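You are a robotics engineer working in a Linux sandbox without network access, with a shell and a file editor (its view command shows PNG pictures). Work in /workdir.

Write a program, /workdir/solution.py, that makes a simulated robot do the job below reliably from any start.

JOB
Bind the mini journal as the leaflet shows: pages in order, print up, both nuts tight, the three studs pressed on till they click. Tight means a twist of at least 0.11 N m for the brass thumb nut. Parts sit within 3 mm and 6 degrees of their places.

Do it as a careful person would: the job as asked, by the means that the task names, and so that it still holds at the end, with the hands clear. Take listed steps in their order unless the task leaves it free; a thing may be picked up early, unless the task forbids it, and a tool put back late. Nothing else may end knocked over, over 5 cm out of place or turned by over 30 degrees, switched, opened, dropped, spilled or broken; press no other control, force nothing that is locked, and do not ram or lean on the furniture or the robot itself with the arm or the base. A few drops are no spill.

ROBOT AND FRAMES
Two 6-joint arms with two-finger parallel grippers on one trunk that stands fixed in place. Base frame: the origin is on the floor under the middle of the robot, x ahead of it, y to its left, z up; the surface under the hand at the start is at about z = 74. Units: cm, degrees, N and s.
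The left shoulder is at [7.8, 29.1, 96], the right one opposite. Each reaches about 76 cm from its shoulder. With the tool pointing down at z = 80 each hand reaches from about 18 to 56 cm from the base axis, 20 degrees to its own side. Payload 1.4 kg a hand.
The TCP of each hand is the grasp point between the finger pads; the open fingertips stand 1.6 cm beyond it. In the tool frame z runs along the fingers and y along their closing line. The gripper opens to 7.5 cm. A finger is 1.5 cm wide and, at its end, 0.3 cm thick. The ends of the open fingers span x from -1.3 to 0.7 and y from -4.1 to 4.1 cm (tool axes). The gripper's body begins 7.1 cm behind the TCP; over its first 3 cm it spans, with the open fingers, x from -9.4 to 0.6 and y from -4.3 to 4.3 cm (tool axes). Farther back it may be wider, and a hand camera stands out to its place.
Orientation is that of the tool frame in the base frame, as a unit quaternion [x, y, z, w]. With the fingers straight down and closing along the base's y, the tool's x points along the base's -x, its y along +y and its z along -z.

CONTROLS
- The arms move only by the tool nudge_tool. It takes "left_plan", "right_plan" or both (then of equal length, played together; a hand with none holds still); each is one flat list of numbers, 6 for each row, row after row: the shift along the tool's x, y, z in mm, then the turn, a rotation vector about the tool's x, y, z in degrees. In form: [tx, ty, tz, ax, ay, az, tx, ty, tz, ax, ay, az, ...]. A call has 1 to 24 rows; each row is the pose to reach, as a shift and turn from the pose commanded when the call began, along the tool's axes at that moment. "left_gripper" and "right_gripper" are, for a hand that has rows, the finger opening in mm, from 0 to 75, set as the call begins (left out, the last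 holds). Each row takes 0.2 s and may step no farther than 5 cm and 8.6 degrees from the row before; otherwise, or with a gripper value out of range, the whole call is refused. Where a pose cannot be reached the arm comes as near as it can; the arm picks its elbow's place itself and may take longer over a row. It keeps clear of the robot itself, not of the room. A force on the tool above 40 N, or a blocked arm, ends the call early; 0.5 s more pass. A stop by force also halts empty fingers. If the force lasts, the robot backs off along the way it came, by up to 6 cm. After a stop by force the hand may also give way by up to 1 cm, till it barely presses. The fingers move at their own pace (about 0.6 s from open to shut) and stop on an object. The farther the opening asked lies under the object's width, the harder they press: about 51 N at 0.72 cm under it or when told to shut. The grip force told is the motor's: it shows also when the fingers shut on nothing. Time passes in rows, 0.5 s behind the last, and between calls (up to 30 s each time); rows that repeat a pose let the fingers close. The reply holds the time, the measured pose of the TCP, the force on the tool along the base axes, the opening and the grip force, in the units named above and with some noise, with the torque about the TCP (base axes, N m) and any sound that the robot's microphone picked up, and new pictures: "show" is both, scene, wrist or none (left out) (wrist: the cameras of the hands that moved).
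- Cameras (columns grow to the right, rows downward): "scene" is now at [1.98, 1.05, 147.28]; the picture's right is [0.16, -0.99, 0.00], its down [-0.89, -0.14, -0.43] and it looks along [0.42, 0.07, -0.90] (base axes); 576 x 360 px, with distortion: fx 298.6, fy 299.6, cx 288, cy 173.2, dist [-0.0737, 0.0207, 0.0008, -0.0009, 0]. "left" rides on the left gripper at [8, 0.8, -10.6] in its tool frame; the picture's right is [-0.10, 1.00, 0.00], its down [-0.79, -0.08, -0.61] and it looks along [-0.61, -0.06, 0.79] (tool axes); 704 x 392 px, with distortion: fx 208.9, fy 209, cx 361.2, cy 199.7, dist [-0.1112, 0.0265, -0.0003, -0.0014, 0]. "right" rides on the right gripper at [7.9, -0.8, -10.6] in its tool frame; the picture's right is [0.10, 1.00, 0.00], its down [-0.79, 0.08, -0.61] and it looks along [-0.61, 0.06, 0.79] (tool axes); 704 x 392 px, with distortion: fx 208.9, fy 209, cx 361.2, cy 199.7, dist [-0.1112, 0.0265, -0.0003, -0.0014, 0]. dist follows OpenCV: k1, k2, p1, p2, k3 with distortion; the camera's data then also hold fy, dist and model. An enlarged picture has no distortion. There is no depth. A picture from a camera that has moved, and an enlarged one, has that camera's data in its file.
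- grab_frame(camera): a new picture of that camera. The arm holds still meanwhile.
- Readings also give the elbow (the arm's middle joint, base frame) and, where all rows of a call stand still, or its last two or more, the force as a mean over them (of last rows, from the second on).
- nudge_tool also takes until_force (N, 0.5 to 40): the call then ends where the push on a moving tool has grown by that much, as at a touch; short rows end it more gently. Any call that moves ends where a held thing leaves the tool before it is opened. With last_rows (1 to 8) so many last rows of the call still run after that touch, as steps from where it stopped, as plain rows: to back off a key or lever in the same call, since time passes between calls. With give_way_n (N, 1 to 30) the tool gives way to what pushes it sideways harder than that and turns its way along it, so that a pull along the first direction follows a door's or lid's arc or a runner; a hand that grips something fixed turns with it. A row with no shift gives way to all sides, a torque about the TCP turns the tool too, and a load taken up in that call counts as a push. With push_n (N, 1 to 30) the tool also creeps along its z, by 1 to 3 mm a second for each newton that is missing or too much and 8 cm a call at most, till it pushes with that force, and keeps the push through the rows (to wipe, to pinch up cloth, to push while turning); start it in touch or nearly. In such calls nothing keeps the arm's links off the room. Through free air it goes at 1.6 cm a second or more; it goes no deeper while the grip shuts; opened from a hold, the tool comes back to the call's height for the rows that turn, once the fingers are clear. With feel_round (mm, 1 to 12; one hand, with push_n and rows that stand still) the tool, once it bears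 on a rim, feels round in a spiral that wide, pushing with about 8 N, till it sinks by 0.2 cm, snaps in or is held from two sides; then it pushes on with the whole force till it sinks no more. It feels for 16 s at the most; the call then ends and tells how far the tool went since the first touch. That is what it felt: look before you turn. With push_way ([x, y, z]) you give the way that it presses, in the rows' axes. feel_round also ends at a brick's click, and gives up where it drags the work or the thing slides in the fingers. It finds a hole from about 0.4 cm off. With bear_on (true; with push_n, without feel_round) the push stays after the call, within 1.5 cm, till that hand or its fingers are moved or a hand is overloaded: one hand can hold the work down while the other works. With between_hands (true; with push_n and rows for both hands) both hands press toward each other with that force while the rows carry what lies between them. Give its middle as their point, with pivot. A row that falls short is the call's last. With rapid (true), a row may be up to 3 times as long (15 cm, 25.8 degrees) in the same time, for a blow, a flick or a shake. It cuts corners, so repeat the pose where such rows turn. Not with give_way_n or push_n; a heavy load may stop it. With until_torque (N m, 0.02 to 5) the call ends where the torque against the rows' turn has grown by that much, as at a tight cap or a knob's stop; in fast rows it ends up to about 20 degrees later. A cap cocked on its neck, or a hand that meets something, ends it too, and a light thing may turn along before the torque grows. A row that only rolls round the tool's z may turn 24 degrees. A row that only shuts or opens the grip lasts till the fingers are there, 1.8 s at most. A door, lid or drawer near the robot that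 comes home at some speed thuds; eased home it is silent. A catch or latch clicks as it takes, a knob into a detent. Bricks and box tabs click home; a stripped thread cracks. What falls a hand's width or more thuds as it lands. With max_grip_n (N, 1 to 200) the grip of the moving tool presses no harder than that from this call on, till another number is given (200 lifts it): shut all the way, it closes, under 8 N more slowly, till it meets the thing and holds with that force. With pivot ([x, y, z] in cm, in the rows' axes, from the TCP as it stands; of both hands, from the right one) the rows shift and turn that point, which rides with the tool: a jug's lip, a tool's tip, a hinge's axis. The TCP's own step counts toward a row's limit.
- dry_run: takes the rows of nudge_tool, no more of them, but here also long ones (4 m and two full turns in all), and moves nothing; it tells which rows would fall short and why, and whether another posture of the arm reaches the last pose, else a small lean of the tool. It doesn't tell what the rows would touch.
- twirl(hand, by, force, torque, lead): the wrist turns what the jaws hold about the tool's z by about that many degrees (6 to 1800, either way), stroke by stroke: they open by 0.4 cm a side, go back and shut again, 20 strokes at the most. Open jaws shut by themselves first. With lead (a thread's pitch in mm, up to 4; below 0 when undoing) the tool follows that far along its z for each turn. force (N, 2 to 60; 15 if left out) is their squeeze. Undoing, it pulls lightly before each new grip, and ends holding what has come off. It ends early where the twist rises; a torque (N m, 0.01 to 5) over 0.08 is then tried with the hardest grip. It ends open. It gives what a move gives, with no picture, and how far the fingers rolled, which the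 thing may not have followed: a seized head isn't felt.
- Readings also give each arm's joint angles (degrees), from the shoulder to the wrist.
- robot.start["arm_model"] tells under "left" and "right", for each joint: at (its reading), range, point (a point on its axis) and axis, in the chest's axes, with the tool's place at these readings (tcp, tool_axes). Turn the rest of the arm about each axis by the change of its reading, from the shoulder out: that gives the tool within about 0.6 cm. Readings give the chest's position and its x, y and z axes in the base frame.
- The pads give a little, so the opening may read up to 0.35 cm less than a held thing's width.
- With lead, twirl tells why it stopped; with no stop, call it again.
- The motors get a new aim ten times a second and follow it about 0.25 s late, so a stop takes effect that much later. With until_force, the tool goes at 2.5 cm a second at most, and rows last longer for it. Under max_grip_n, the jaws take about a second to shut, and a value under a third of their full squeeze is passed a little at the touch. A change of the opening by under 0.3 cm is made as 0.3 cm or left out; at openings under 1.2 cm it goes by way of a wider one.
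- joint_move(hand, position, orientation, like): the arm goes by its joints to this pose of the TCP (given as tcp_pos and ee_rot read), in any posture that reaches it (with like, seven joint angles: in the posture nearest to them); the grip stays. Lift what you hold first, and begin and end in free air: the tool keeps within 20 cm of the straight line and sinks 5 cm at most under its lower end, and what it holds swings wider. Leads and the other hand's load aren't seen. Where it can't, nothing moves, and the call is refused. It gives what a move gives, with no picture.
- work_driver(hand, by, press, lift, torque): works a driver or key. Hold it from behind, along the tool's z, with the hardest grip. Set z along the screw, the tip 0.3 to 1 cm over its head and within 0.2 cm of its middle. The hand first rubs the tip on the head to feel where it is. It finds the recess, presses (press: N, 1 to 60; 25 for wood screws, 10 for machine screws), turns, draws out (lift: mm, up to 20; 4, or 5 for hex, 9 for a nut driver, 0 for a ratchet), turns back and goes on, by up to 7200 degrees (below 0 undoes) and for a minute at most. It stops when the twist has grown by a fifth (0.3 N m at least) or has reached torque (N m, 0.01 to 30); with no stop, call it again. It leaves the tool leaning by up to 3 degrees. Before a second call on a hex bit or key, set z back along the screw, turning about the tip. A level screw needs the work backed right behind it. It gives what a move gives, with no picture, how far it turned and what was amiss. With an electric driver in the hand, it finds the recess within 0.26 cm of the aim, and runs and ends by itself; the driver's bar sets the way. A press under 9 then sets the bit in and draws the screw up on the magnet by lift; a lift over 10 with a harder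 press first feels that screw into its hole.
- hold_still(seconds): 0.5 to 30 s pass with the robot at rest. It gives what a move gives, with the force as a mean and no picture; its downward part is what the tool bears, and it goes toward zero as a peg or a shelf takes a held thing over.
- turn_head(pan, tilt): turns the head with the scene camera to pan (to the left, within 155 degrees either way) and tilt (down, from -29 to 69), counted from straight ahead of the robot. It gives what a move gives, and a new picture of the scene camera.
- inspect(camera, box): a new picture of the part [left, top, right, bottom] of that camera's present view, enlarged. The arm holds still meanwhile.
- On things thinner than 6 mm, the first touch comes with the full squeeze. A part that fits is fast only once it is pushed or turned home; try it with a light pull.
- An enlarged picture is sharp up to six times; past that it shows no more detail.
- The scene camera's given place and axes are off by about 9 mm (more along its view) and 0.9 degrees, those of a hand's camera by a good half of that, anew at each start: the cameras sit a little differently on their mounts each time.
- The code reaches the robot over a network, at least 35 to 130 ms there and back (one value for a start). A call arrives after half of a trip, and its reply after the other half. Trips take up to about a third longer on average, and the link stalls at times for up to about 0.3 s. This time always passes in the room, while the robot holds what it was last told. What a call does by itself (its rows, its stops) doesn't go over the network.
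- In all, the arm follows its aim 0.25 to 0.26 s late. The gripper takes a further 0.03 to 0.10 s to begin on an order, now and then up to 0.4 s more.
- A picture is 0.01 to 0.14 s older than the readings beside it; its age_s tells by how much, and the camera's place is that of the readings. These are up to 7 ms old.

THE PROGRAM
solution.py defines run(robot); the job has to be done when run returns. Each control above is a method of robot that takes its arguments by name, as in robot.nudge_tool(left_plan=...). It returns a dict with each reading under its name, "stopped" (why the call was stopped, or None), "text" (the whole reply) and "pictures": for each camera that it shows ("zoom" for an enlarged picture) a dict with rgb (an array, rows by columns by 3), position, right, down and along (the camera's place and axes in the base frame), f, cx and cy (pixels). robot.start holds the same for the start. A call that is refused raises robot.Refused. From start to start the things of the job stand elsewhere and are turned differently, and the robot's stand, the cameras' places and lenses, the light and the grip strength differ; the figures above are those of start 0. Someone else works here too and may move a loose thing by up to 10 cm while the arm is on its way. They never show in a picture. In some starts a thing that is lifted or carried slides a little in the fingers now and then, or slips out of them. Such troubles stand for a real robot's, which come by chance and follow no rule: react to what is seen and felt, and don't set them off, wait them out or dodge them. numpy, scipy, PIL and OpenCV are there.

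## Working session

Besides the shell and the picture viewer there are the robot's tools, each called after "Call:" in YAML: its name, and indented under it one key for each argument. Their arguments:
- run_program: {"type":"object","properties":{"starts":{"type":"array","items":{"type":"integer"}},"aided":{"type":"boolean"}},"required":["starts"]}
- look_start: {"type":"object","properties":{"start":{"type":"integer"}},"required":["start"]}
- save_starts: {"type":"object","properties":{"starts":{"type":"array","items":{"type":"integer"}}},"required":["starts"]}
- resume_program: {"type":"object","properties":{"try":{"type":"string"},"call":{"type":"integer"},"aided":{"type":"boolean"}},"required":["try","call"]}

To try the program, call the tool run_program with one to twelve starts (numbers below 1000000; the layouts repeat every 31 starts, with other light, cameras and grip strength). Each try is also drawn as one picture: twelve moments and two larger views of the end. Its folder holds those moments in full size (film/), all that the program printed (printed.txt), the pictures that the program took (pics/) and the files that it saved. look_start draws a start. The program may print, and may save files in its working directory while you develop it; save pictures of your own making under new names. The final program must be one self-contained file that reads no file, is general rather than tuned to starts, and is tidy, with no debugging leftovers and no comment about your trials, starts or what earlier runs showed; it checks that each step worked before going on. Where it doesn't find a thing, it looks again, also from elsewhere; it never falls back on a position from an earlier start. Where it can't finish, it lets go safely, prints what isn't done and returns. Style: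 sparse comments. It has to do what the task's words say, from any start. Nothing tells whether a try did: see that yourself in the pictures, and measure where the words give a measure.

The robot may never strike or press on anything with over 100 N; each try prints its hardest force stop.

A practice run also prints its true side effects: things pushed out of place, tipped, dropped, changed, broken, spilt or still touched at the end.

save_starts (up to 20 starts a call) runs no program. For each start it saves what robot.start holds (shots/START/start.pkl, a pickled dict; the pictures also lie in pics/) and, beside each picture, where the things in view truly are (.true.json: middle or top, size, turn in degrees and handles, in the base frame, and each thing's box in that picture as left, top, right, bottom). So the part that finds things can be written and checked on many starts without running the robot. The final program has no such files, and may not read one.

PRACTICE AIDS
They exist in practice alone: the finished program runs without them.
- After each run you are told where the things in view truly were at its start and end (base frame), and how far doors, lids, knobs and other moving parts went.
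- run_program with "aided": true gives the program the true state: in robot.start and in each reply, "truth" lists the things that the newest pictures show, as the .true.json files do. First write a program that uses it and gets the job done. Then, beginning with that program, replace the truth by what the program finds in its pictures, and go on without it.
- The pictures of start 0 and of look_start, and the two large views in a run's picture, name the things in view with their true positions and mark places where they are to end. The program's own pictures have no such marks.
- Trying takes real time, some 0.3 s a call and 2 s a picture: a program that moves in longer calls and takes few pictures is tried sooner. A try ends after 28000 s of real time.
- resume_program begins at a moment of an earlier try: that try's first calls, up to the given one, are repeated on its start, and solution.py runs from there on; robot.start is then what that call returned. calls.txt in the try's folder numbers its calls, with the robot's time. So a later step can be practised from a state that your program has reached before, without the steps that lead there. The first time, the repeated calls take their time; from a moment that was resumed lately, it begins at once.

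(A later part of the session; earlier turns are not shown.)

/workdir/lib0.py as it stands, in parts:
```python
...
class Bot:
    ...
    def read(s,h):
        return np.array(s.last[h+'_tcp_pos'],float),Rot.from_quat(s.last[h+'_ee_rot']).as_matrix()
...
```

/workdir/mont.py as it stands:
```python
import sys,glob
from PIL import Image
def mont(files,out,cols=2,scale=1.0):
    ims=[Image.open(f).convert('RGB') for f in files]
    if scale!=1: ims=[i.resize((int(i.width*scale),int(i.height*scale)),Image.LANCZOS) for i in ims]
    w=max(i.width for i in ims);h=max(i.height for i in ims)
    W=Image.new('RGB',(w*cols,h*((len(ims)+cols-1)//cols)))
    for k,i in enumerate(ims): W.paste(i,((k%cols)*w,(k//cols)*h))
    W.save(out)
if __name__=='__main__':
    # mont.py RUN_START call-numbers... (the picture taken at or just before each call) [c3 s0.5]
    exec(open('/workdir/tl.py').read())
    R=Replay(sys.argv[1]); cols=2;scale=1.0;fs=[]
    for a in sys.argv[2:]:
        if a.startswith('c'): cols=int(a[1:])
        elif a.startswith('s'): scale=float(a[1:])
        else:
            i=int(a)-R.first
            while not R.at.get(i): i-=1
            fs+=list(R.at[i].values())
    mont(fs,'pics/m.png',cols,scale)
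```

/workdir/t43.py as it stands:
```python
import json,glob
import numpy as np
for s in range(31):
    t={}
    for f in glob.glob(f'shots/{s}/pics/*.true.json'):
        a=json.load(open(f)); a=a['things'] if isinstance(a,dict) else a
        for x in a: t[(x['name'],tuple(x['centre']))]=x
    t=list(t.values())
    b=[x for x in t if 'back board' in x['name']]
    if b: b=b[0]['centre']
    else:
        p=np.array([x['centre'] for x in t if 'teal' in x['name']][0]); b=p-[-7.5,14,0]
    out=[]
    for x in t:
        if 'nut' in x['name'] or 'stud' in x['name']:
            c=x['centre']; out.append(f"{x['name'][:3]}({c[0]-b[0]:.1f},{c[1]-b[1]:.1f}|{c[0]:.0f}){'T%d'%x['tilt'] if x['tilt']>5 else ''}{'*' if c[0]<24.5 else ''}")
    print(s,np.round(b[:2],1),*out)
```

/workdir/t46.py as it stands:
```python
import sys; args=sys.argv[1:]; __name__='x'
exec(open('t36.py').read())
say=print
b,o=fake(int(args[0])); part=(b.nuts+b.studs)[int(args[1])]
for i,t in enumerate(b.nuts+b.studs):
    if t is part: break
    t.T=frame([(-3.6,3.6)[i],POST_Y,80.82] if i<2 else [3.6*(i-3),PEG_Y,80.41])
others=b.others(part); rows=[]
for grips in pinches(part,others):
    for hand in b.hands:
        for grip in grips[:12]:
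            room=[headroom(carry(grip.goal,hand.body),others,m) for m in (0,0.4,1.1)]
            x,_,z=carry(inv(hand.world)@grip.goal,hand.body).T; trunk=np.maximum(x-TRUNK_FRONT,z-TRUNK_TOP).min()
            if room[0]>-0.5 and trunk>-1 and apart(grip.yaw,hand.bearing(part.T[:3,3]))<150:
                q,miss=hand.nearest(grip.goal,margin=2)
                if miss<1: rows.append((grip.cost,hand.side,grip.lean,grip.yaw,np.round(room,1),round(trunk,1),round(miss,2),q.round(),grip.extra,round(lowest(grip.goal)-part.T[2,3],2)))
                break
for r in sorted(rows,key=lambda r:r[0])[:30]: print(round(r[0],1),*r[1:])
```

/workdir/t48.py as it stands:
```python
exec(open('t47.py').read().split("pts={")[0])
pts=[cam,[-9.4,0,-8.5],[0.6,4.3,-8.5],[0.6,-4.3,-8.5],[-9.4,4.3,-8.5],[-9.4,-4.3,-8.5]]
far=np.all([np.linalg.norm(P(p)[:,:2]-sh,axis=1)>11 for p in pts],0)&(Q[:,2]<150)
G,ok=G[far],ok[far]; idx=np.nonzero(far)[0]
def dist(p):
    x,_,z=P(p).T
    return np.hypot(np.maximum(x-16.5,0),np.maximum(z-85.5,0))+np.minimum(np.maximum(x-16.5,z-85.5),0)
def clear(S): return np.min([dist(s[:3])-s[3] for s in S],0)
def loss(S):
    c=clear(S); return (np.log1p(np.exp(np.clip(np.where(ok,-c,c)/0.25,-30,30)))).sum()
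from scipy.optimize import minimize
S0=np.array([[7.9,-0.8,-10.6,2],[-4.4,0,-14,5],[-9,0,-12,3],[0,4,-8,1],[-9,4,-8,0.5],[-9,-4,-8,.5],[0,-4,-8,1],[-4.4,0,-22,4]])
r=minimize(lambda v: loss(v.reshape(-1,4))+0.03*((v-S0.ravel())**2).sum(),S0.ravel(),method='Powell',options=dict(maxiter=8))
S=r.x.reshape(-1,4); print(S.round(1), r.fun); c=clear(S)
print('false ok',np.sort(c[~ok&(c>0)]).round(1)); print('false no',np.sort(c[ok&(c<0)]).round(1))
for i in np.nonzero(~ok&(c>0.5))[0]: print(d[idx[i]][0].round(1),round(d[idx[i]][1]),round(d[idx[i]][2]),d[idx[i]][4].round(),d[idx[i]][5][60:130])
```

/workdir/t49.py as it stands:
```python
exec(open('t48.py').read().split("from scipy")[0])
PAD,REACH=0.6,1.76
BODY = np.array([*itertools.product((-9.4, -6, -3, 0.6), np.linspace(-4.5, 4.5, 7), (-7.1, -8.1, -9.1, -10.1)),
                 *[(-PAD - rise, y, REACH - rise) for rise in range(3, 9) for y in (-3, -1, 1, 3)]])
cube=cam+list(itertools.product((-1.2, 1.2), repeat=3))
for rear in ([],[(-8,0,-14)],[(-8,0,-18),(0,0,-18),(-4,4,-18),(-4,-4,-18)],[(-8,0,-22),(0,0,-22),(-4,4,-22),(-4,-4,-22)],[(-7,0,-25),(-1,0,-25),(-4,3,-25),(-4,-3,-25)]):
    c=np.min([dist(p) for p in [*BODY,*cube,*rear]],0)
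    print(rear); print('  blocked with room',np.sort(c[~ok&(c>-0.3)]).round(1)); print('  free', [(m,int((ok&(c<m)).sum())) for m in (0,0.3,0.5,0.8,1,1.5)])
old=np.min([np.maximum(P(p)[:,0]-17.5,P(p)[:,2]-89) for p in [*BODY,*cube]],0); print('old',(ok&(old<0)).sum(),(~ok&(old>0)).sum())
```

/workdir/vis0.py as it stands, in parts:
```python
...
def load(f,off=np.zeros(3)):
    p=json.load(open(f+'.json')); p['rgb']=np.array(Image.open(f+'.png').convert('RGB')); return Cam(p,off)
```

```bash
cd /workdir && awk '/DONE near nut/{f=1} f' runs/044_start8/dbg.txt | cut -c1-200 | head -50; echo; awk '/DONE near nut/{f=1} f' runs/044_start25/dbg.txt | cut -c1-200 | head -14; for s in 6 4 0 8 10 25; do echo $s; grep TROUBLE runs/044_start$s/dbg.txt | cut -d' ' -f3- | sort | uniq -c; done
```

```text
[699 1156] DONE near nut
[699 1156] CHECKPOINT 699
[699 1156] TROUBLE the far nut is out of reach
[707 1166]    spot far nut 0.49 [ 15.79 -12.28  74.7 ]
[709 1175]    sweep 13 -5 0.67 [ 16.02 -12.37  74.7 ]
[709 1175] TROUBLE the far nut is out of reach
[717 1186]    spot far nut 0.33 [ 0.18  2.73 75.6 ]
[719 1195]    sweep 13 -5 0.53 [ 20.21 -45.63  74.7 ]
[721 1198]    sweep 13 5 0.4 [ 15.94 -11.84  74.7 ]
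[723 1201]    sweep 0 0 0.32 [-1.29  2.29 75.6 ]
[725 1204]    sweep -12 0 0.19 [ 0.18  2.44 75.6 ]
[728 1214]    sweep 5 -24 0.4 [ 14.85 -13.51  75.6 ]
[731 1223]    sweep 5 24 0.19 [ 9.93 34.81 75.6 ]
[736 1237] TROUBLE the far nut isn't where it was expected
[745 1249]    spot far nut 0.33 [ 0.33  2.74 75.6 ]
[747 1258]    sweep 13 -5 0.54 [ 20.21 -45.63  74.7 ]
[749 1261]    sweep 13 5 0.4 [ 15.95 -11.84  74.7 ]
[751 1264]    sweep 0 0 0.32 [-1.29  2.44 75.6 ]
[753 1267]    sweep -12 0 0.24 [ 0.33  2.29 75.6 ]
[756 1276]    sweep 5 -24 0.39 [ 14.85 -13.51  75.6 ]
[759 1286]    sweep 5 24 0.19 [ 9.93 34.81 75.6 ]
[764 1299] TROUBLE the far nut isn't where it was expected
[773 1312]    spot far nut 0.33 [ 0.18  2.88 75.6 ]
[775 1321]    sweep 13 -5 0.49 [ 20.21 -45.64  74.7 ]
[777 1324]    sweep 13 5 0.39 [ 15.95 -11.84  74.7 ]
[779 1327]    sweep 0 0 0.32 [-1.29  2.44 75.6 ]
[781 1330]    sweep -12 0 0.22 [ 0.33  2.29 75.6 ]
[784 1340]    sweep 5 -24 0.4 [ 14.85 -13.51  75.6 ]
[787 1349]    sweep 5 24 0.19 [ 9.93 34.81 75.6 ]
[792 1363] TROUBLE the far nut isn't where it was expected
[801 1375]    spot far nut 0.34 [ 0.18  2.73 75.6 ]
[803 1384]    sweep 13 -5 0.51 [ 20.21 -45.64  74.7 ]
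[805 1386]    sweep 13 5 0.4 [ 15.95 -11.84  74.7 ]
[807 1390]    sweep 0 0 0.32 [-1.29  2.44 75.6 ]
[809 1393]    sweep -12 0 0.24 [ 0.63  2.29 75.6 ]
[812 1402]    sweep 5 -24 0.39 [ 14.85 -13.51  75.6 ]
[815 1412]    sweep 5 24 0.19 [ 9.93 34.81 75.6 ]
[820 1426] TROUBLE the far nut isn't where it was expected
[829 1438]    spot far nut 0.32 [ 0.33  2.74 75.6 ]
[831 1447]    sweep 13 -5 0.54 [ 20.2  -45.62  74.7 ]
[833 1450]    sweep 13 5 0.39 [ 15.95 -11.84  74.7 ]
[835 1453]    sweep 0 0 0.32 [-1.29  2.44 75.6 ]
[837 1456]    sweep -12 0 0.23 [ 0.63  2.29 75.6 ]
[840 1466]    sweep 5 -24 0.4 [ 14.85 -13.51  75.6 ]
[843 1476]    sweep 5 24 0.19 [ 9.93 34.66 75.6 ]
[848 1490] TROUBLE the far nut isn't where it was expected
[857 1502]    spot far nut 0.34 [ 0.18  2.88 75.6 ]
[859 1511]    sweep 13 -5 0.53 [ 20.21 -45.63  74.7 ]
[861 1514]    sweep 13 5 0.4 [ 15.95 -11.84  74.7 ]
[863 1517]    sweep 0 0 0.33 [-1.29  2.44 75.6 ]

[539 888] DONE near nut
[539 888] CHECKPOINT 539
[539 888] TROUBLE the far nut is out of reach
[547 898]    spot far nut 0.4 [16.1  -8.49 74.7 ]
[547 898]    spot green stud 0.81 [-4.31 -7.45 75.35]
[549 907]    sweep 13 -5 0.6 [16.34 -7.87 74.7 ]
[551 909]    sweep 13 5 0.63 [16.42 -7.81 74.7 ]
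[551 909] TROUBLE the far nut is out of reach
[559 920]    spot far nut 0.33 [ 15.96 -40.96  74.7 ]
[559 920]    spot green stud 0.77 [-4.31 -7.45 75.35]
[561 929]    sweep 13 -5 0.38 [ 14.31 -42.4   74.7 ]
[563 931]    sweep 13 5 0.29 [15.96 -7.5  74.7 ]
[565 934]    sweep 0 0 0.28 [-1.44  2.44 75.6 ]
[567 937]    sweep -12 0 0.22 [ 0.92  2.29 75.6 ]
6
4
      1 TROUBLE the blue stud isn't where it was expected
0
      1 TROUBLE the left hand was stopped: stopped in row 13 (left hand): the held thing left the tool; the commanded pose is now the measured one
8
      2 TROUBLE the far nut is out of reach
      6 TROUBLE the far nut isn't where it was expected
      1 TROUBLE the near nut is out of reach
      3 TROUBLE the spine strip doesn't go onto the posts
10
      1 TROUBLE the blue stud isn't where it was expected
      1 TROUBLE the fingers missed the red stud
      1 TROUBLE the left hand was stopped: stopped in row 24 (left hand): the held thing left the tool; the commanded pose is now the measured one
      1 TROUBLE the right hand was stopped: stopped in row 22 (right hand): the held thing left the tool; the commanded pose is now the measured one
25
      2 TROUBLE the far nut is out of reach
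      1 TROUBLE the left hand was stopped: stopped in row 14 (left hand): the held thing left the tool; the commanded pose is now the measured one
      1 TROUBLE the near nut is out of reach
     14 TROUBLE there is no way to take the far nut
```

```bash
cd /workdir && sed -i 's/x,_,z=carry(inv(hand.world)@grip.goal,hand.body).T; trunk=np.maximum(x-TRUNK_FRONT,z-TRUNK_TOP).min()/trunk=hand.trunk_room(inv(hand.world)@grip.goal)/; s/trunk>-1 and apart(grip.yaw,hand.bearing(part.T\[:3,3\]))<150/trunk>0.3/; s/headroom(carry(grip.goal,hand.body),others,m)/headroom(carry(grip.goal,hand.body),others,margin=m)/; s/if miss<1:/if miss<2:/' t46.py; python3 t43.py | grep -i nut | head -0; python3 - <<'E'
import pickle,numpy as np
L=pickle.load(open('layouts.pkl','rb'))
rows=[]
for k in range(31):
    for i,x in enumerate([x for x in L[k] if 'nut' in x['name'] or 'stud' in x['name']]):
        c=np.array(x['centre']); d=min(np.hypot(c[0]-7.8,c[1]-s*29.1) for s in (1,-1))
        rows.append((round(d,1),k,x['name'],c.tolist(),x['tilt']))
for r in sorted(rows)[::-1][:14]: print(r)
print([ (k,len([x for x in L[k] if 'nut' in x['name'] or 'stud' in x['name']])) for k in range(31) if len([x for x in L[k] if 'nut' in x['name'] or 'stud' in x['name']])!=5])
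s=pickle.load(open('shots/0/start.pkl','rb')); print(s['arm_model']['left'])
E
(python3 t46.py 25 0 > /tmp/a.txt &) ; python3 t46.py 8 1 | head -20; sleep 5; cat /tmp/a.txt | head -20; grep -n "lies" runs/044_start25/dbg.txt | cut -c1-200 | head; python3 mont.py 44_6 305
```

```text
(np.float64(67.9), 25, 'brass thumb nut', [69.3, 0.3, 74.7], 0)
(np.float64(65.9), 8, 'brass thumb nut', [68.8, -4.1, 74.7], 0)
(np.float64(60.6), 12, 'brass thumb nut', [64.0, -6.3, 74.7], 0)
(np.float64(59.5), 9, 'brass thumb nut', [61.2, -2.8, 75.6], 0)
(np.float64(58.9), 30, 'red cover stud', [61.9, -5.9, 75.3], 0)
(np.float64(58.3), 7, 'brass thumb nut', [64.2, 14.3, 74.7], 0)
(np.float64(58.2), 6, 'red cover stud', [64.4, -15.7, 74.4], 0)
(np.float64(58.1), 17, 'brass thumb nut', [58.7, 1.0, 74.8], 90)
(np.float64(57.6), 14, 'green cover stud', [58.8, 2.3, 74.4], 0)
(np.float64(57.2), 10, 'brass thumb nut', [60.5, -6.9, 74.7], 180)
(np.float64(57.0), 30, 'brass thumb nut', [63.5, -16.8, 74.7], 0)
(np.float64(56.9), 2, 'brass thumb nut', [59.3, 5.0, 74.7], 0)
(np.float64(56.3), 15, 'brass thumb nut', [56.4, 0.7, 75.6], 0)
(np.float64(56.2), 2, 'brass thumb nut', [59.5, -7.1, 74.7], 0)
[(1, 4), (6, 4), (14, 4), (15, 4), (17, 4), (24, 4), (26, 4)]
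{'at': [25.27, 6.78, 0.0, 85.92, 87.08, 89.49, 25.1], 'range': [[-148.0, 173.0], [-88.0, 118.0], [0.0, 0.0], [2.0, 175.0], [-88.0, 88.0], [2.0, 178.0], [-118.0, 118.0]], 'point': [[6.0, 30.0, -4.09], [7.81, 29.14, 0.0], [7.81, 29.14, 0.0], [10.63, 27.81, 26.22], [33.01, 17.25, 31.06], [36.61, 15.55, 23.67], [33.04, 17.2, 20.13]], 'axis': [[0.0, 0.0, -1.0], [0.4268, 0.9043, 0.0], [0.0, 0.0, 0.0], [0.4268, 0.9043, 0.0], [0.4268, 0.9043, 0.0], [0.9043, -0.4268, 0.0039], [0.0003, 0.0098, 1.0]], 'slides': [False, False, False, False, False, False, False], 'tcp': [28.63, 17.09, 7.03], 'tool_axes': [[-1.0, 0.0029, 0.0003], [0.0029, 0.9999, -0.0098], [-0.0003, -0.0098, -1.0]]}
0.5 left 0 0 [3.4 2.2 0.4] 15.3 0.0 [36. 59. 64. 57. 90. 35.] 1.6 -0.25
0.5 right 0 0 [3.4 2.2 0.4] 15.3 0.0 [39. 66. 51. 63. 90. 39.] 1.6 -0.25
0.5 left 0 10 [1.4 1.4 0.4] 15.1 0.0 [35. 58. 67. 55. 90. 45.] 1.6 -0.25
0.5 right 0 10 [1.4 1.4 0.4] 15.4 0.0 [40. 67. 48. 65. 90. 30.] 1.6 -0.25
0.5 left 0 30 [2.4 2.4 1.4] 15.6 0.0 [34. 55. 73. 53. 90. 64.] 1.6 -0.25
0.5 right 0 30 [2.4 2.4 1.4] 16.3 0.0 [41. 70. 43. 67. 90. 11.] 1.6 -0.25
0.5 left 0 40 [2.4 1.4 0.4] 16.2 0.0 [33. 53. 76. 51. 90. 73.] 1.6 -0.25
0.5 right 0 40 [2.4 1.4 0.4] 17.2 0.0 [42. 70. 43. 67. 90.  2.] 1.6 -0.25
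0.5 left 0 50 [2.4 2.4 1.4] 17.1 0.0 [33. 51. 79. 50. 90. 83.] 1.6 -0.25
0.5 right 0 50 [2.4 2.4 1.4] 18.3 0.0 [43. 70. 43. 67. 90. -7.] 1.6 -0.25
0.5 left 0 60 [2.2 1.4 0.4] 18.2 0.0 [33. 50. 82. 48. 90. 93.] 1.6 -0.25
0.5 right 0 60 [2.2 1.4 0.4] 19.6 0.0 [ 44.  69.  44.  67.  90. -16.] 1.6 -0.25
0.5 right 0 90 [3.4 3.4 3.4] 20.0 0.0 [ 46.  65.  53.  62.  90. -44.] 1.6 -0.25
0.5 right 0 100 [3.4 3.4 3.4] 18.4 0.0 [ 47.  63.  56.  61.  90. -53.] 1.6 -0.25
0.5 right 0 110 [3.4 3.4 3.4] 17.1 0.0 [ 47.  61.  60.  59.  90. -63.] 1.6 -0.25
0.5 right 0 120 [3.4 3.4 3.4] 15.9 0.0 [ 47.  59.  64.  57.  90. -73.] 1.6 -0.25
0.5 right 0 130 [3.4 3.4 3.4] 15.0 0.0 [ 48.  57.  68.  55.  90. -82.] 1.6 -0.25
0.5 right 0 140 [3.4 3.4 3.4] 14.4 0.0 [ 48.  55.  71.  53.  90. -92.] 1.6 -0.25
0.5 right 0 150 [3.4 3.4 3.4] 14.1 0.0 [  48.   54.   75.   52.   90. -102.] 1.6 -0.25
0.5 left 0 200 [3.4 3.4 3.4] 14.1 0.05 [  44.   47.   88.   45.   90. -116.] 1.6 -0.25
251:[412 624]    lies [-16.62  -9.32  74.9 ] tilt 90.14 -175.31 [1.81, 1.51, 1.29] 0.9 False 50 [([69.3, 0.3, 74.7], 64.0, 0), ([35.9, -0.9, 74.8], -85.0, 90)]
253:[416 632]    lies [-16.6   -9.27  74.9 ] tilt 88.52 -175.04 [1.71, 1.63, 0.97] 0.7 True 0 [([69.3, 0.3, 74.7], 64.0, 0), ([35.9, -0.9, 74.8], -85.0, 90)]
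259:[434 656]    lies [-12.66   6.99  75.6 ] tilt 0.02 143.13 [2.57, 1.49, 1.29] 0.72 True 75 [([69.3, 0.3, 74.7], 64.0, 0), ([39.8, 15.5, 75.6], 178.0, 0)]
314:[573 950]    lies [16.8  -8.19 74.7 ] tilt 0.02 72.69 [3.2, 1.67, 1.66] 0.88 True 24 [([69.3, 0.3, 74.7], 64.0, 0), ([48.9, 10.5, 80.8], 127.0, 0)]
330:[607 1162]    lies [ -0.8  -35.19  75.35] tilt 0.01 76.57 [2.07, 1.21, 1.07] 0.92 True 87 [([51.7, -26.7, 75.3], 72.0, 0)]
354:[654 1211]    lies [-4.38 -7.48 75.35] tilt 0.0 -108.2 [2.06, 1.22, 1.11] 0.83 True 111 [([48.1, 1.0, 75.3], -68.0, 0)]
379:[703 1281]    lies [-16.12 -16.34  74.45] tilt 0.0 -144.88 [2.18, 1.17, 0.97] 0.82 True 59 [([36.3, -7.8, 74.4], -99.0, 0)]
```

View /workdir/pics/m.png

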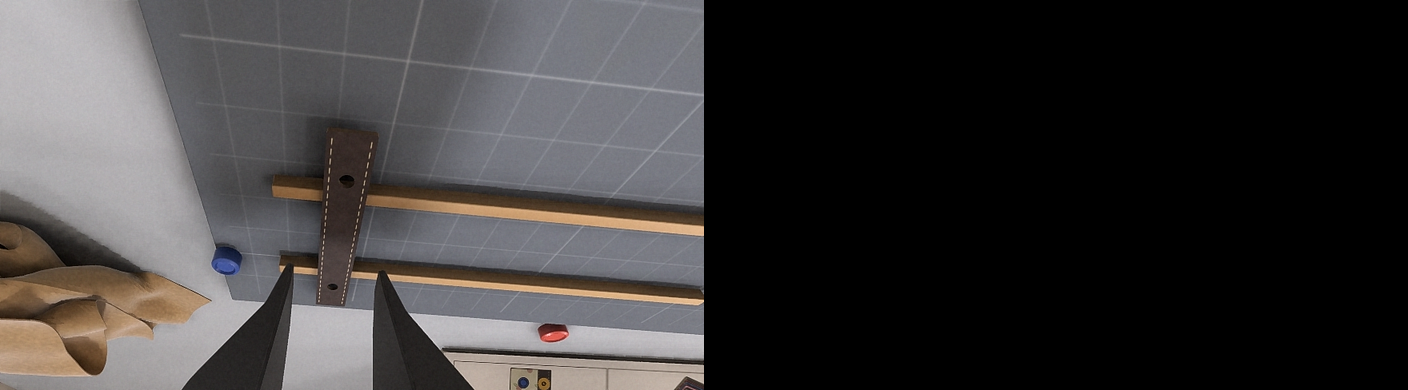

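```bash
cd /workdir && cat > t51.py <<'E'
exec(open('t49.py').read().split("for rear")[0])
A=np.array([[0.10,1,0],[-0.79,0.08,-0.61],[-0.61,0.06,0.79]])
cb=np.min([dist(p) for p in BODY],0); use=cb>1.5
for h in (1.0,1.2,1.5):
  for a,b in ((-1.2,1.2),(-2.4,0),(-3,0),(-2.4,1.2),(-3.5,-0.5)):
    pts=cam+np.array(list(itertools.product((-h,h),(-h,h),(a,b))))@A
    c=np.min([dist(p) for p in pts],0)
    ms=np.arange(-1.5,1.5,0.1); e=[((use&ok&(c<m)).sum()+(use&~ok&(c>m)).sum()) for m in ms]
    print(h,a,b,'margin',ms[np.argmin(e)].round(1),'errors',min(e), np.sort(c[use&~ok])[-6:].round(1))
c=np.min([dist(p) for p in cube],0); e=[((use&ok&(c<m)).sum()+(use&~ok&(c>m)).sum()) for m in ms]; print('tool cube',ms[np.argmin(e)].round(1),min(e))
E
python3 t51.py; awk '/DONE near nut/{f=1} f' runs/044_start0/dbg.txt | cut -c1-170 | head -48
```

```text
1271 229 1500
1.0 -1.2 1.2 margin 0.0 errors 13 [0.4 0.6 0.7 0.7 0.7 0.7]
1.0 -2.4 0 margin 0.1 errors 7 [-0.1 -0.1 -0.1 -0.   0.   0.3]
1.0 -3 0 margin 0.3 errors 9 [-0.1 -0.1  0.   0.1  0.3  0.3]
1.0 -2.4 1.2 margin 0.0 errors 8 [-0.3 -0.3 -0.1 -0.1 -0.   0. ]
1.0 -3.5 -0.5 margin -0.1 errors 13 [0.  0.1 0.2 0.2 0.4 0.5]
1.2 -1.2 1.2 margin -0.2 errors 13 [0.3 0.5 0.6 0.6 0.6 0.7]
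1.2 -2.4 0 margin -0.1 errors 7 [-0.3 -0.3 -0.2 -0.2 -0.2  0.1]
1.2 -3 0 margin 0.1 errors 9 [-0.3 -0.3 -0.2 -0.1  0.1  0.1]
1.2 -2.4 1.2 margin -0.2 errors 7 [-0.5 -0.4 -0.2 -0.2 -0.2 -0.2]
1.2 -3.5 -0.5 margin -0.3 errors 13 [-0.2 -0.1 -0.   0.   0.2  0.3]
1.5 -1.2 1.2 margin -0.4 errors 14 [0.2 0.3 0.4 0.5 0.5 0.5]
1.5 -2.4 0 margin -0.4 errors 7 [-0.6 -0.5 -0.5 -0.4 -0.4 -0.2]
1.5 -3 0 margin -0.2 errors 10 [-0.6 -0.5 -0.4 -0.4 -0.2 -0.2]
1.5 -2.4 1.2 margin -0.4 errors 7 [-0.6 -0.6 -0.5 -0.5 -0.4 -0.4]
1.5 -3.5 -0.5 margin -0.6 errors 13 [-0.5 -0.4 -0.4 -0.3 -0.1  0.1]
tool cube -0.2 12
[543 884] DONE near nut
[543 884] CHECKPOINT 543
[546 887]    lies [-8.58 -8.56 75.6 ] tilt 0.02 104.45 [2.62, 1.79, 1.37] 0.72 True 72 [([28.9, -0.1, 75.6], 48.0, 0), ([33.9, 10.4, 80.8], 99.0, 0)]
[546 887] == far nut -1.31 left lean 0 yaw 280 cost 0.69 then None 0 None 1.78 1.6
[550 901]    still [0.   0.01 0.  ] 0.72 62
[553 903]    between [0. 0. 0.] 0.75 48
[555 906]    settled [-0.02 -0.07  0.   -0.   -0.04  0.71] 93.9
[558 907]    watch [-8.63 -8.49 75.62] slip [-0.02 -0.02  0.    0.53  0.36 -0.13] 0.63 47
[561 911]    watch [ 3.67  2.24 83.48] slip [-0.   -0.   -0.    0.02 -0.03  0.  ] 0.58 113
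[562 911]    pin [ 3.57  1.93 80.6 ] [-0.01 -0.03] 0.65
[564 911]    watch [ 3.66  2.24 83.48] slip [-0.   -0.    0.    0.04 -0.03 -0.  ] 0.57 114
[564 911]    line [  7.32 -10.15   0.09  -4.01  -0.26  -0.2   -0.02] 77.7
[567 914]    watch [ 3.73  1.76 82.18] slip [ 0.   -0.    0.    0.03 -0.02 -0.  ] 0.52 109
[567 914]    line [-0.75  1.68  0.   -0.08 -0.08  0.03  0.01] 79.4
[571 916]    watch [ 3.69  1.86 82.09] slip [-0.    0.   -0.    0.05  0.02 -0.  ] 0.5 109
[571 916]    line [-0.6   0.31  0.    0.17 -0.09  0.    0.09] 79.6
[574 918]    watch [ 3.55  1.96 81.35] slip [-0.   -0.    0.   -0.01 -0.02 -0.  ] 0.6 106
[574 918]    dip [-0.02  0.04 -0.45] 0.55 [0.7, -1.0, 0.2]
[576 921] == strokes left 14.0 150.0
[580 927]    sits [-0.01  0.02  0.5  -0.3   0.2   0.  ] 0.85 110
[583 929]    sits [-0.01  0.01  0.5  -0.22 -0.04 -0.  ] 0.78 91
[585 938]    stroke 0 0.0 95.9 [([41.1, 10.4, 81.3], -51.0, 0), ([33.9, 10.4, 80.8], 99.0, 0)]
[589 953]    stroke 1 0.03 96.6 [([41.1, 10.5, 81.2], 159.0, 0), ([33.9, 10.5, 80.8], 100.0, 0)]
[593 969]    stroke 2 0.03 96.2 [([41.1, 10.4, 81.2], 10.0, 0), ([33.9, 10.5, 80.8], 99.0, 0)]
[597 983]    stroke 3 0.03 96.3 [([41.1, 10.4, 81.2], -140.0, 0), ([33.9, 10.5, 80.8], 99.0, 0)]
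[601 990]    sits [ 0.05 -0.06  0.4  -0.11  0.14 -0.  ] 0.8 90
[605 1002]    stroke 4 0.02 96.5 [([41.1, 10.4, 81.1], 71.0, 0), ([33.9, 10.5, 80.8], 99.0, 0)]
[609 1018]    stroke 5 0.04 96.4 [([41.1, 10.5, 81.1], -79.0, 0), ([33.9, 10.5, 80.8], 100.0, 0)]
[613 1034]    stroke 6 -0.01 96.5 [([41.1, 10.4, 81.1], 132.0, 0), ([33.9, 10.4, 80.8], 99.0, 0)]
[617 1050]    stroke 7 0.06 96.7 [([41.1, 10.4, 81.0], -17.0, 0), ([33.9, 10.4, 80.8], 99.0, 0)]
[621 1056]    sits [ 0.05 -0.07  0.24 -0.19  0.11  0.  ] 0.88 89
[624 1066]    stroke 8 0.01 96.3 [([41.1, 10.4, 81.0], -168.0, 0), ([33.9, 10.4, 80.8], 99.0, 0)]
[628 1080]    stroke 9 0.0 96.6 [([41.1, 10.4, 81.0], 43.0, 0), ([33.9, 10.4, 80.8], 99.0, 0)]
[632 1095]    stroke 10 -0.0 96.6 [([41.1, 10.4, 80.9], -106.0, 0), ([33.9, 10.4, 80.8], 99.0, 0)]
[636 1110]    stroke 11 0.05 96.8 [([41.1, 10.4, 80.9], 101.0, 0), ([33.9, 10.5, 80.8], 99.0, 0)]
[640 1116]    sits [ 0.04 -0.06  0.14  0.    0.22  0.  ] 0.85 90
[642 1125]    stroke 12 0.01 96.6 [([41.1, 10.4, 80.9], -48.0, 0), ([33.9, 10.4, 80.8], 99.0, 0)]
[646 1141]    stroke 13 0.0 96.6 [([41.1, 10.5, 80.8], 162.0, 0), ([33.9, 10.5, 80.8], 100.0, 0)]
[650 1153]    snug 10 -0.01
[651 1155]       twist 0.08 1.57 51.1 [72.0, 99.0]
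[652 1156]       twist 0.16 1.57 51.3 [57.0, 99.0]
[653 1158]       twist 0.17 1.57 51.2 [43.0, 99.0]
[654 1160]       twist 0.24 1.57 50.7 [29.0, 99.0]
[654 1160]    stroke 14 0.24 97.7 [([41.1, 10.4, 80.8], 29.0, 0), ([33.9, 10.5, 80.8], 99.0, 0)]
[659 1163]    sits [ 0.06 -0.04  0.02  0.12  0.19  0.  ] 0.83 84
[659 1163] DONE far nut
[659 1163] CHECKPOINT 659
[663 1172]    lies [-13.93 -39.72  74.45] tilt 0.01 128.57 [1.36, 1.07, 0.98] 0.55 False 42 [([23.5, -31.2, 74.4], 1.0, 0)]
```

View /workdir/runs/044_start25/film.png

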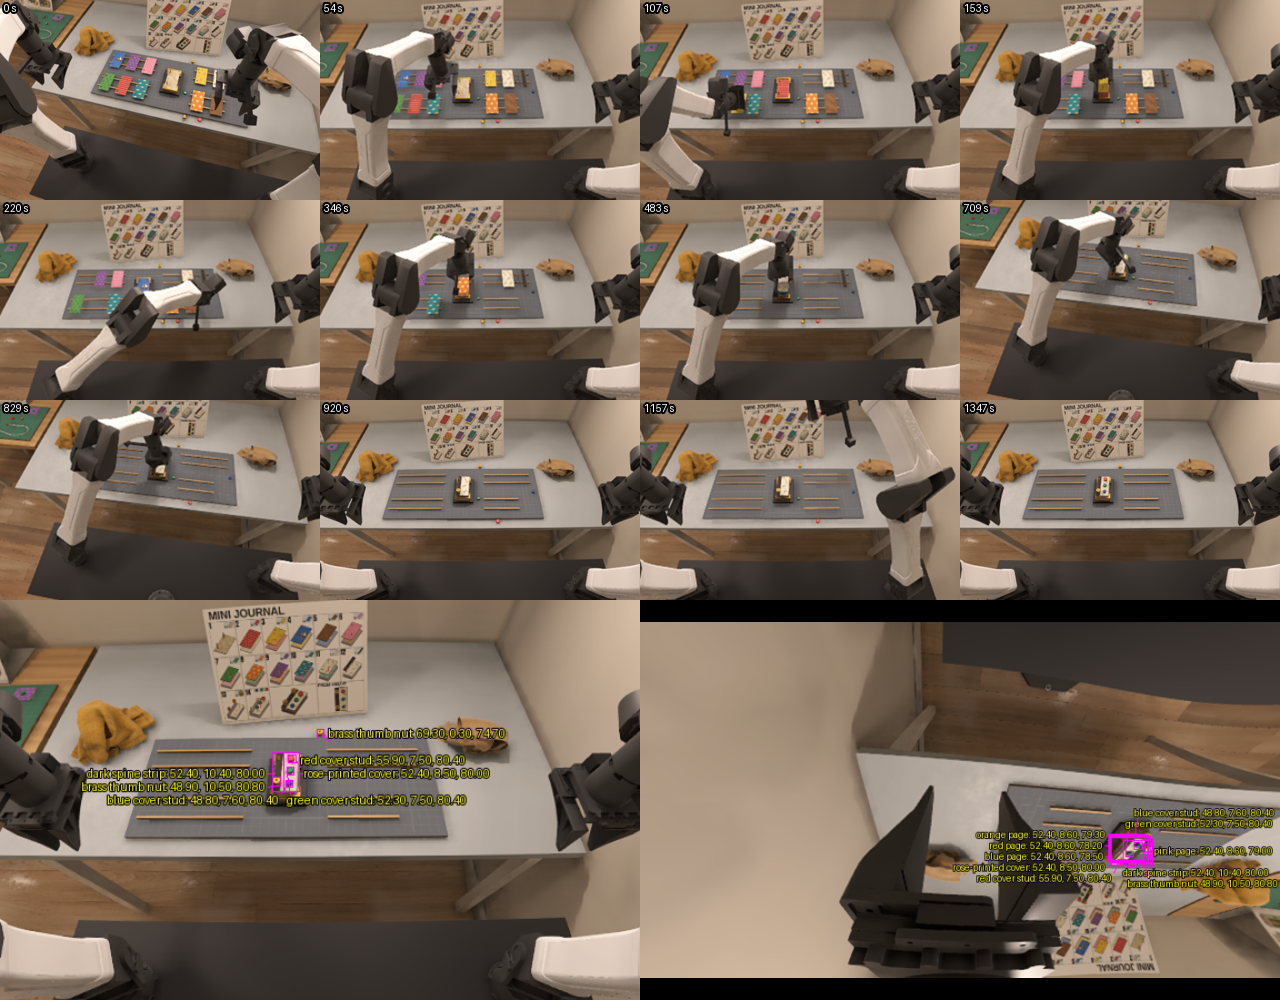

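```bash
cd /workdir && awk '/DONE spine/{f=1} f' runs/044_start0/dbg.txt | grep -v "stroke \|line \|twist" | cut -c1-170 | head -34; echo; for s in 4 10; do grep -B7 -A6 "TROUBLE the blue\|TROUBLE the fingers" runs/044_start$s/dbg.txt | cut -c1-190; echo; done
```

```text
[357 506] DONE spine strip
[357 506] CHECKPOINT 357
[360 510]    lies [16.11  5.39 74.89] tilt 87.21 -1.26 [1.68, 1.67, 1.56] 0.73 False 69 [([28.9, -0.1, 75.6], 48.0, 0), ([53.5, 13.9, 74.8], 90.0, 90)]
[360 510] == near nut 13.71 right lean 51 yaw 88.74 cost 6.56 then 0 1 [ -2. -28.] 1.4 1.6
[366 546]    lies [16.04  5.46 74.78] tilt 89.58 -0.58 [1.33, 1.24, 1.09] 0.42 False 24 [([28.9, -0.1, 75.6], 48.0, 0), ([53.5, 13.9, 74.8], 90.0, 90)]
[369 549]    between [-0.04  0.23  0.01] 0.82 10
[371 552]    settled [-0.03 -0.03 -0.08 -0.34  0.05  0.3 ] 27.9
[374 553]    watch [16.12  5.59 74.7 ] slip [-0.08  0.13  0.03  0.07 -1.54  0.25] 0.5 9
[378 561]    watch [ -2.18 -27.18  76.25] slip [-0.01 -0.17  0.25 -0.3   2.95 -1.84] 0.57 58
[380 562]    set down [ -2.1  -27.14  76.01] 90.01 [-0.16  0.03 -0.1   0.28  0.15  0.13]
[385 569]    lies [ -2.21 -27.08  75.8 ] tilt 90.5 -161.36 [2.13, 2.1, 1.49] 0.83 True 102 [([28.9, -0.1, 75.6], 48.0, 0), ([35.3, -18.6, 75.7], -71.0, 90)]
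[385 569] == near nut 6.39 right lean 0 yaw 18.64 cost 0.31 then 0 1 [ -2.  -31.5] 1.78 1.6
[389 577]    still [-0. -0.  0.] 0.85 74
[392 579]    between [-0.01 -0.01 -0.  ] 0.8 59
[393 580]    settled [ 0.05  0.   -0.07  0.08 -0.1  -0.16] 111.8
[396 582]    watch [ -2.21 -27.11  75.8 ] slip [-0.02 -0.   -0.    0.01 -0.01  0.1 ] 0.57 66
[399 587]    watch [ -1.84 -31.76  76.46] slip [-0.01  0.   -0.    0.08  0.02 -0.01] 0.53 46
[401 589]    set down [ -1.96 -31.76  75.89] 90.57 [ 0.02 -0.01  0.03  0.15 -0.09 -0.06]
[406 596]    lies [ -1.97 -31.78  75.8 ] tilt 88.28 103.17 [1.67, 1.59, 1.39] 0.82 False 104 [([28.9, -0.1, 75.6], 48.0, 0), ([35.6, -23.3, 75.7], -167.0, 90)]
[406 596] == near nut 2.77 right lean -30 yaw 103.17 cost 0.76 then 51 0 [-10.75  -4.65] 1.78 1.6
[411 607]    lies [ -1.92 -31.78  75.79] tilt 89.96 102.44 [1.57, 1.49, 1.31] 0.82 False 44 [([28.9, -0.1, 75.6], 48.0, 0), ([35.6, -23.3, 75.7], -167.0, 90)]
[414 610]    between [0.   0.01 0.  ] 0.78 38
[414 610]    settled [ 0.05  0.03 -0.05  0.14 -0.31 -0.18] 115.9
[417 611]    watch [ -1.92 -31.78  75.81] slip [ 0.03  0.02  0.    0.43  0.08 -0.01] 0.62 46
[421 618]    watch [-10.07  -3.98  76.91] slip [-0.    0.   -0.01  0.04  0.05 -0.01] 0.53 24
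[423 620]    set down [-10.13  -3.69  75.75] 8.98 [ 0.08  0.09  0.06  0.09 -0.65 -0.63]
[428 628]    lies [-10.2   -3.76  75.6 ] tilt 0.01 -86.25 [2.6, 1.53, 1.19] 0.77 True 63 [([28.9, -0.1, 75.6], 48.0, 0), ([27.3, 4.7, 75.6], 124.0, 0)]
[428 628] == near nut -1.4 left lean 0 yaw 300 cost 0.6 then None 0 None 1.78 1.6
[435 653]    still [0.02 0.   0.  ] 0.73 31
[438 655]    between [-0.  0.  0.] 0.77 17
[438 655]    settled [-0.07  0.04 -0.04  0.23  0.06 -0.2 ] 106.4
[441 657]    watch [-10.2   -3.75  75.62] slip [ 0.   -0.05  0.    0.21  0.21  0.23] 0.53 19
[444 661]    watch [-3.54  2.13 83.49] slip [0.   0.   0.   0.04 0.   0.01] 0.57 149
[445 661]    pin [-3.63  1.97 80.6 ] [-0.01  0.01] 0.73

[547 988]    press 12 [0.7, 0.3, 10.4] [-3.59 -1.07 81.97] None None
[548 989]    press 16 [0.6, 0.8, 12.7] [-3.5  -1.16 81.91] None None
[549 990]    press 20 [0.6, 0.5, 16.4] [-3.5  -1.17 81.87] None None
[550 992]    press 24 [0.9, 1.3, 20.3] [-3.54 -1.19 81.84] None None
[551 993]    press 28 [-0.4, 1.3, 23.2] [-3.54 -1.19 81.76] None None
[552 994]    press 32 [0.1, 0.1, 27.6] [-3.64 -1.25 81.68] None None
[553 996]    press 36 [-0.1, 0.5, 30.6] [-3.79 -1.37 81.38] None None
[558 1000] TROUBLE the blue stud isn't where it was expected
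[566 1010]    spot blue stud 0.34 [-1.18 -3.12 75.35]
[566 1010]    spot green stud 0.65 [-2.08 -8.23 75.35]
[568 1018]    sweep 13 -5 0.0 [ 20.58 -21.1   74.45]
[570 1021]    sweep 13 5 0.0 [ 20.31 -13.87  74.45]
[572 1024]    sweep 0 0 0.42 [-2.42 -2.81 75.35]
[574 1027]    sweep -12 0 0.32 [-0.09 -2.81 75.35]

[637 1137]    press 12 [-0.9, -1.0, 9.2] [-3.96 -1.29 82.2 ] None None
[638 1138]    press 16 [1.1, 1.4, 14.5] [-4.   -1.33 82.11] None None
[639 1140]    press 20 [-0.1, 0.4, 18.1] [-4.2  -1.35 82.02] None None
[640 1141]    press 24 [-0.4, -0.3, 22.6] [-4.19 -1.49 81.93] None None
[641 1142]    press 28 [-0.2, 0.9, 24.9] [-4.39 -1.65 81.71] None None
[642 1144]    press 32 [1.6, 2.4, 28.6] [-4.54 -1.8  81.22] None None
[643 1145]    press 36 [-1.4, -0.7, 4.7] [-4.26 -1.59 82.11] None stopped in row 4 (right hand): the arm was blocked; the commanded pose is now the measured one
[648 1150] TROUBLE the blue stud isn't where it was expected
[657 1162]    spot blue stud 0.41 [-1.47 -0.98 75.35]
[659 1170]    sweep 13 -5 0.0 [19.56 10.76 74.45]
[661 1173]    sweep 13 5 0.0 [ 16.03 -17.48  74.45]
[663 1176]    sweep 0 0 0.42 [-3.02 -2.22 75.35]
[665 1180]    sweep -12 0 0.39 [-0.08 -2.37 75.35]
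[668 1190]    sweep 5 -24 0.02 [ 6.9   0.34 75.35]
--
[783 1342] DONE green stud
[783 1342] CHECKPOINT 783
[786 1345]    lies [15.93 -3.15 74.95] tilt 92.03 -3.29 [2.16, 2.12, 1.65] 0.96 False 34 [([58.4, 5.3, 74.9], -92.0, 90)]
[786 1345] == red stud 12.84 right lean 51 yaw 86.71 cost 5.77 then 0 1 [ -2.  -31.5] 0.9 1.6
[792 1366]    lies [15.95 -2.84 74.85] tilt 91.25 0.91 [1.29, 1.22, 1.05] 0.82 False 20 [([58.4, 5.3, 74.9], -92.0, 90)]
[795 1370]    between [-0.05 -0.06 -0.  ] 0.5 7
[803 1380]    settled [-0.04 -0.1   0.17 -0.78 -0.1  -0.6 ] 30.0
[804 1381] TROUBLE the fingers missed the red stud
[810 1389]    lies [17.27 -4.   74.45] tilt 179.96 28.69 [2.03, 1.48, 1.28] 0.72 False 39 [([59.7, 4.5, 74.4], -163.0, 180)]
[810 1389] == red stud 10.57 right lean 45 yaw 40 cost 1.56 then -35 1 [ -1.79 -32.49] 1.9 1.6
[814 1404]    lies [17.28 -3.98 74.45] tilt 179.97 46.95 [1.85, 1.27, 0.05] 0.73 False 26 [([59.7, 4.5, 74.4], -163.0, 180)]
[817 1408]    between [-0.03 -0.03 -0.  ] 0.55 19
[819 1410]    settled [ 0.09 -0.09  0.05 -0.09  0.59  0.62] 64.5
[822 1412]    watch [17.42 -3.88 74.44] slip [ 0.17  0.2   0.05 -0.26 -0.13 -0.01] 0.74 16
```

```bash
cd /workdir && for s in 4 10; do awk '/DONE far nut/{f=1} /DONE blue stud/{f=0} f' runs/044_start$s/dbg.txt | grep -v "sweep\|line \|CHECKP" | cut -c1-150; echo; done
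```

```text
[497 923] DONE far nut
[501 929]    lies [-10.12 -38.85  74.45] tilt 0.01 89.56 [1.66, 1.09, 1.01] 0.74 False 55 [([27.4, -45.4, 74.4], 75.0, 0)]
[501 929] == blue stud -0.55 right lean 0 yaw 270 cost 1.45 then None 0 None 1.5 1.6
[505 939]    lies [-10.09 -38.83  74.45] tilt 0.02 64.32 [1.46, 0.86, 0.84] 0.72 True 15 [([27.4, -45.4, 74.4], 75.0, 0)]
[508 944]    between [-0.    0.09 -0.  ] 0.36 13
[510 946]    settled [ 0.1  -0.01 -0.02 -0.1  -0.52 -0.01] 129.4
[513 947]    watch [-10.08 -39.05  74.12] slip [ 0.04 -0.27 -0.35  1.76 -0.55  0.01] 0.45 13
[517 955]    watch [-3.58 -0.76 82.53] slip [ 0.02  0.06 -0.12 -2.47 -0.91 -0.48] 0.4 68
[518 955]    pin [-3.68 -0.97 80.14] [-0.07  0.05] 0.95
[520 955]    watch [-3.57 -0.77 82.52] slip [ 0.   -0.01 -0.    0.   -0.   -0.  ] 0.42 67
[523 958]    watch [-3.52 -0.81 81.26] slip [ 0.   -0.   -0.   -0.02 -0.01 -0.  ] 0.35 60
[526 960]    watch [-3.78 -1.03 80.33] slip [-0.    0.   -0.   -0.02 -0.01 -0.  ] 0.32 60
[526 960]    dip [-0.1  -0.07 -0.44] 0.63 [1.8, 1.1, -1.6]
[527 962]    press 8 [0.0, -0.3, 5.5] [-3.82 -1.16 82.16] None None
[528 963]    press 12 [0.4, 0.1, 11.5] [-3.85 -1.14 82.11] None None
[529 964]    press 16 [-1.1, -1.5, 12.7] [-3.82 -1.2  82.06] None None
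[530 966]    press 20 [-0.8, -1.5, 15.2] [-3.84 -1.22 82.01] None None
[531 967]    press 24 [-0.2, -0.5, 20.1] [-3.82 -1.29 81.96] None None
[532 968]    press 28 [-0.4, -0.1, 24.4] [-3.85 -1.32 81.91] None None
[533 970]    press 32 [0.5, -0.4, 27.1] [-4.02 -1.51 81.73] None None
[534 971]    press 36 [1.1, -0.4, 28.7] [-4.07 -1.66 81.35] None None
[539 975]    sits [ 0.03 -0.11 -0.96 -8.05  1.21 -0.09] 0.73 82
[546 986]    press 8 [1.4, -0.1, 6.9] [-3.6  -1.04 82.02] None None
[547 988]    press 12 [0.7, 0.3, 10.4] [-3.59 -1.07 81.97] None None
[548 989]    press 16 [0.6, 0.8, 12.7] [-3.5  -1.16 81.91] None None
[549 990]    press 20 [0.6, 0.5, 16.4] [-3.5  -1.17 81.87] None None
[550 992]    press 24 [0.9, 1.3, 20.3] [-3.54 -1.19 81.84] None None
[551 993]    press 28 [-0.4, 1.3, 23.2] [-3.54 -1.19 81.76] None None
[552 994]    press 32 [0.1, 0.1, 27.6] [-3.64 -1.25 81.68] None None
[553 996]    press 36 [-0.1, 0.5, 30.6] [-3.79 -1.37 81.38] None None
[558 1000] TROUBLE the blue stud isn't where it was expected
[566 1010]    spot blue stud 0.34 [-1.18 -3.12 75.35]
[566 1010]    spot green stud 0.65 [-2.08 -8.23 75.35]
[583 1049]    lies [-3.59 -2.34 80.41] tilt 0.01 96.75 [2.37, 1.98, 1.88] 0.78 True 110 [([33.9, -8.9, 80.4], -103.0, 0)]
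[583 1049] == blue stud -0.81 right lean 0 yaw 40 cost 1.19 then None 0 None 1.5 1.6
[587 1064]    still [ 0.   -0.01  0.  ] 0.8 126
[590 1066]    between [-0.02 -0.02 -0.  ] 0.42 110
[590 1066]    settled [-0.04 -0.04 -0.07 -0.18  0.17  0.25] 98.6
[593 1068]    watch [-3.62 -2.39 80.4 ] slip [ 0.   -0.02 -0.   -0.43  0.12  0.02] 0.48 115
[596 1072]    watch [-3.6  -0.93 82.74] slip [-0.01  0.04  0.03 -0.05  0.01 -0.  ] 0.38 65
[597 1072]    pin [-3.68 -0.97 80.14] [-0.07  0.05] 0.95
[599 1072]    watch [-3.6  -0.92 82.75] slip [ 0.    0.    0.   -0.04  0.   -0.  ] 0.37 66
[602 1074]    watch [-3.54 -0.93 81.11] slip [ 0.   -0.   -0.   -0.06  0.01  0.  ] 0.37 60
[607 1079]    watch [-3.67 -1.06 80.56] slip [ 0.01  0.    0.   -0.02 -0.03  0.  ] 0.33 61
[607 1079]    dip [ 0.   -0.09 -0.21] 0.59 [0.1, 0.3, 0.3]
[608 1080]    press 8 [2.3, 0.9, 8.3] [-3.72 -1.28 82.03] None None
[609 1082]    press 12 [-0.2, -0.1, 10.6] [-3.74 -1.28 81.98] None None
[610 1083]    press 16 [0.6, 0.7, 13.2] [-3.77 -1.29 81.92] None None
[611 1084]    press 20 [-0.9, 1.2, 16.5] [-3.76 -1.27 81.79] snap None
[616 1088]    sits [ 0.   -0.03 -0.01 -0.11 -0.02 -0.  ] 0.63 82

[608 1092] DONE far nut
[612 1101]    lies [ -0.36 -39.09  74.45] tilt 0.01 127.21 [1.37, 1.09, 1.04] 0.55 False 72 [([42.1, -30.6, 74.4], 159.0, 0)]
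[612 1101] == blue stud 1.33 right lean 15 yaw 270 cost 1.91 then None 0 None 1.5 1.6
[616 1112]    lies [ -0.35 -39.07  74.45] tilt 0.02 94.68 [1.35, 0.61, 0.6] 0.65 True 19 [([42.1, -30.6, 74.4], 159.0, 0)]
[619 1117]    between [-0.02  0.07 -0.  ] 0.38 15
[619 1117]    settled [-0.03  0.05 -0.08 -0.04  0.09  0.09] 112.2
[622 1118]    watch [ -0.26 -39.3   74.24] slip [ 0.03 -0.36 -0.19 -0.62 -1.18 -0.28] 0.57 16
[626 1128]    watch [-3.57 -0.98 82.92] slip [-0.01 -0.03 -0.03 -0.03  0.02 -0.  ] 0.42 97
[627 1128]    pin [-3.56 -0.85 80.14] [0.06 0.12] 0.73
[629 1128]    watch [-3.57 -0.98 82.92] slip [-0.    0.    0.   -0.04  0.01  0.  ] 0.47 96
[632 1131]    watch [-3.5  -0.83 81.18] slip [ 0.   -0.    0.   -0.01  0.    0.  ] 0.45 85
[635 1133]    watch [-3.59 -0.94 80.53] slip [ 0.   -0.   -0.   -0.02  0.    0.  ] 0.38 85
[635 1133]    dip [-0.03 -0.09 -0.24] 0.31 [-2.4, -2.6, 0.8]
[636 1135]    press 8 [0.0, -0.7, 5.5] [-3.92 -1.29 82.33] None None
[637 1137]    press 12 [-0.9, -1.0, 9.2] [-3.96 -1.29 82.2 ] None None
[638 1138]    press 16 [1.1, 1.4, 14.5] [-4.   -1.33 82.11] None None
[639 1140]    press 20 [-0.1, 0.4, 18.1] [-4.2  -1.35 82.02] None None
[640 1141]    press 24 [-0.4, -0.3, 22.6] [-4.19 -1.49 81.93] None None
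[641 1142]    press 28 [-0.2, 0.9, 24.9] [-4.39 -1.65 81.71] None None
[642 1144]    press 32 [1.6, 2.4, 28.6] [-4.54 -1.8  81.22] None None
[643 1145]    press 36 [-1.4, -0.7, 4.7] [-4.26 -1.59 82.11] None stopped in row 4 (right hand): the arm was blocked; the commanded pose is now the me
[648 1150] TROUBLE the blue stud isn't where it was expected
[657 1162]    spot blue stud 0.41 [-1.47 -0.98 75.35]
[674 1204]    lies [-4.2  -1.59 80.41] tilt 0.02 131.26 [1.67, 1.45, 1.45] 0.53 False 126 [([38.3, 6.9, 80.4], -62.0, 0)]
[674 1204] == blue stud -0.79 left lean 0 yaw 320 cost 1.21 then None 0 None 1.5 1.6
[678 1218]    lies [-4.2  -1.59 80.41] tilt 0.01 -8.83 [1.23, 0.63, 0.56] 0.62 True 138 [([38.3, 6.9, 80.4], -62.0, 0)]
[681 1221]    between [ 0.    0.01 -0.  ] 0.4 121
[683 1224]    settled [ 0.03  0.02  0.02  0.01 -0.04 -0.06] 79.9
[686 1225]    watch [-4.15 -1.67 80.41] slip [ 0.05 -0.13  0.   -0.24  0.3  -0.05] 0.28 123
[689 1228]    watch [-3.38 -1.09 82.81] slip [ 0.09 -0.06 -0.11 -1.92  7.05  0.77] 0.5 125
[690 1228]    pin [-3.59 -0.93 80.14] [0.03 0.04] 0.92
[692 1228]    watch [-3.38 -1.09 82.81] slip [ 0.    0.   -0.   -0.01  0.01  0.  ] 0.43 125
[695 1231]    watch [-3.51 -1.11 81.22] slip [ 0.    0.   -0.    0.04  0.04  0.  ] 0.35 107
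[701 1236]    watch [-3.43 -1.06 81.18] slip [ 0.   -0.    0.    0.03  0.01  0.  ] 0.37 107
[704 1239]    watch [-3.61 -0.91 80.51] slip [0.   0.   0.   0.04 0.03 0.  ] 0.35 101
[704 1239]    dip [-0.03  0.02 -0.26] 0.65 [-1.6, 0.6, 0.0]
[705 1241]    press 8 [0.8, -0.2, 5.7] [-3.93 -0.8  81.99] None None
[706 1242]    press 12 [1.3, 0.4, 8.3] [-3.98 -0.84 81.9 ] None None
[707 1243]    press 16 [-0.1, -0.7, 13.0] [-4.   -0.86 81.82] snap None
[712 1248]    sits [-0.03  0.04 -0.02 -0.43  1.03  0.  ] 0.53 118
```

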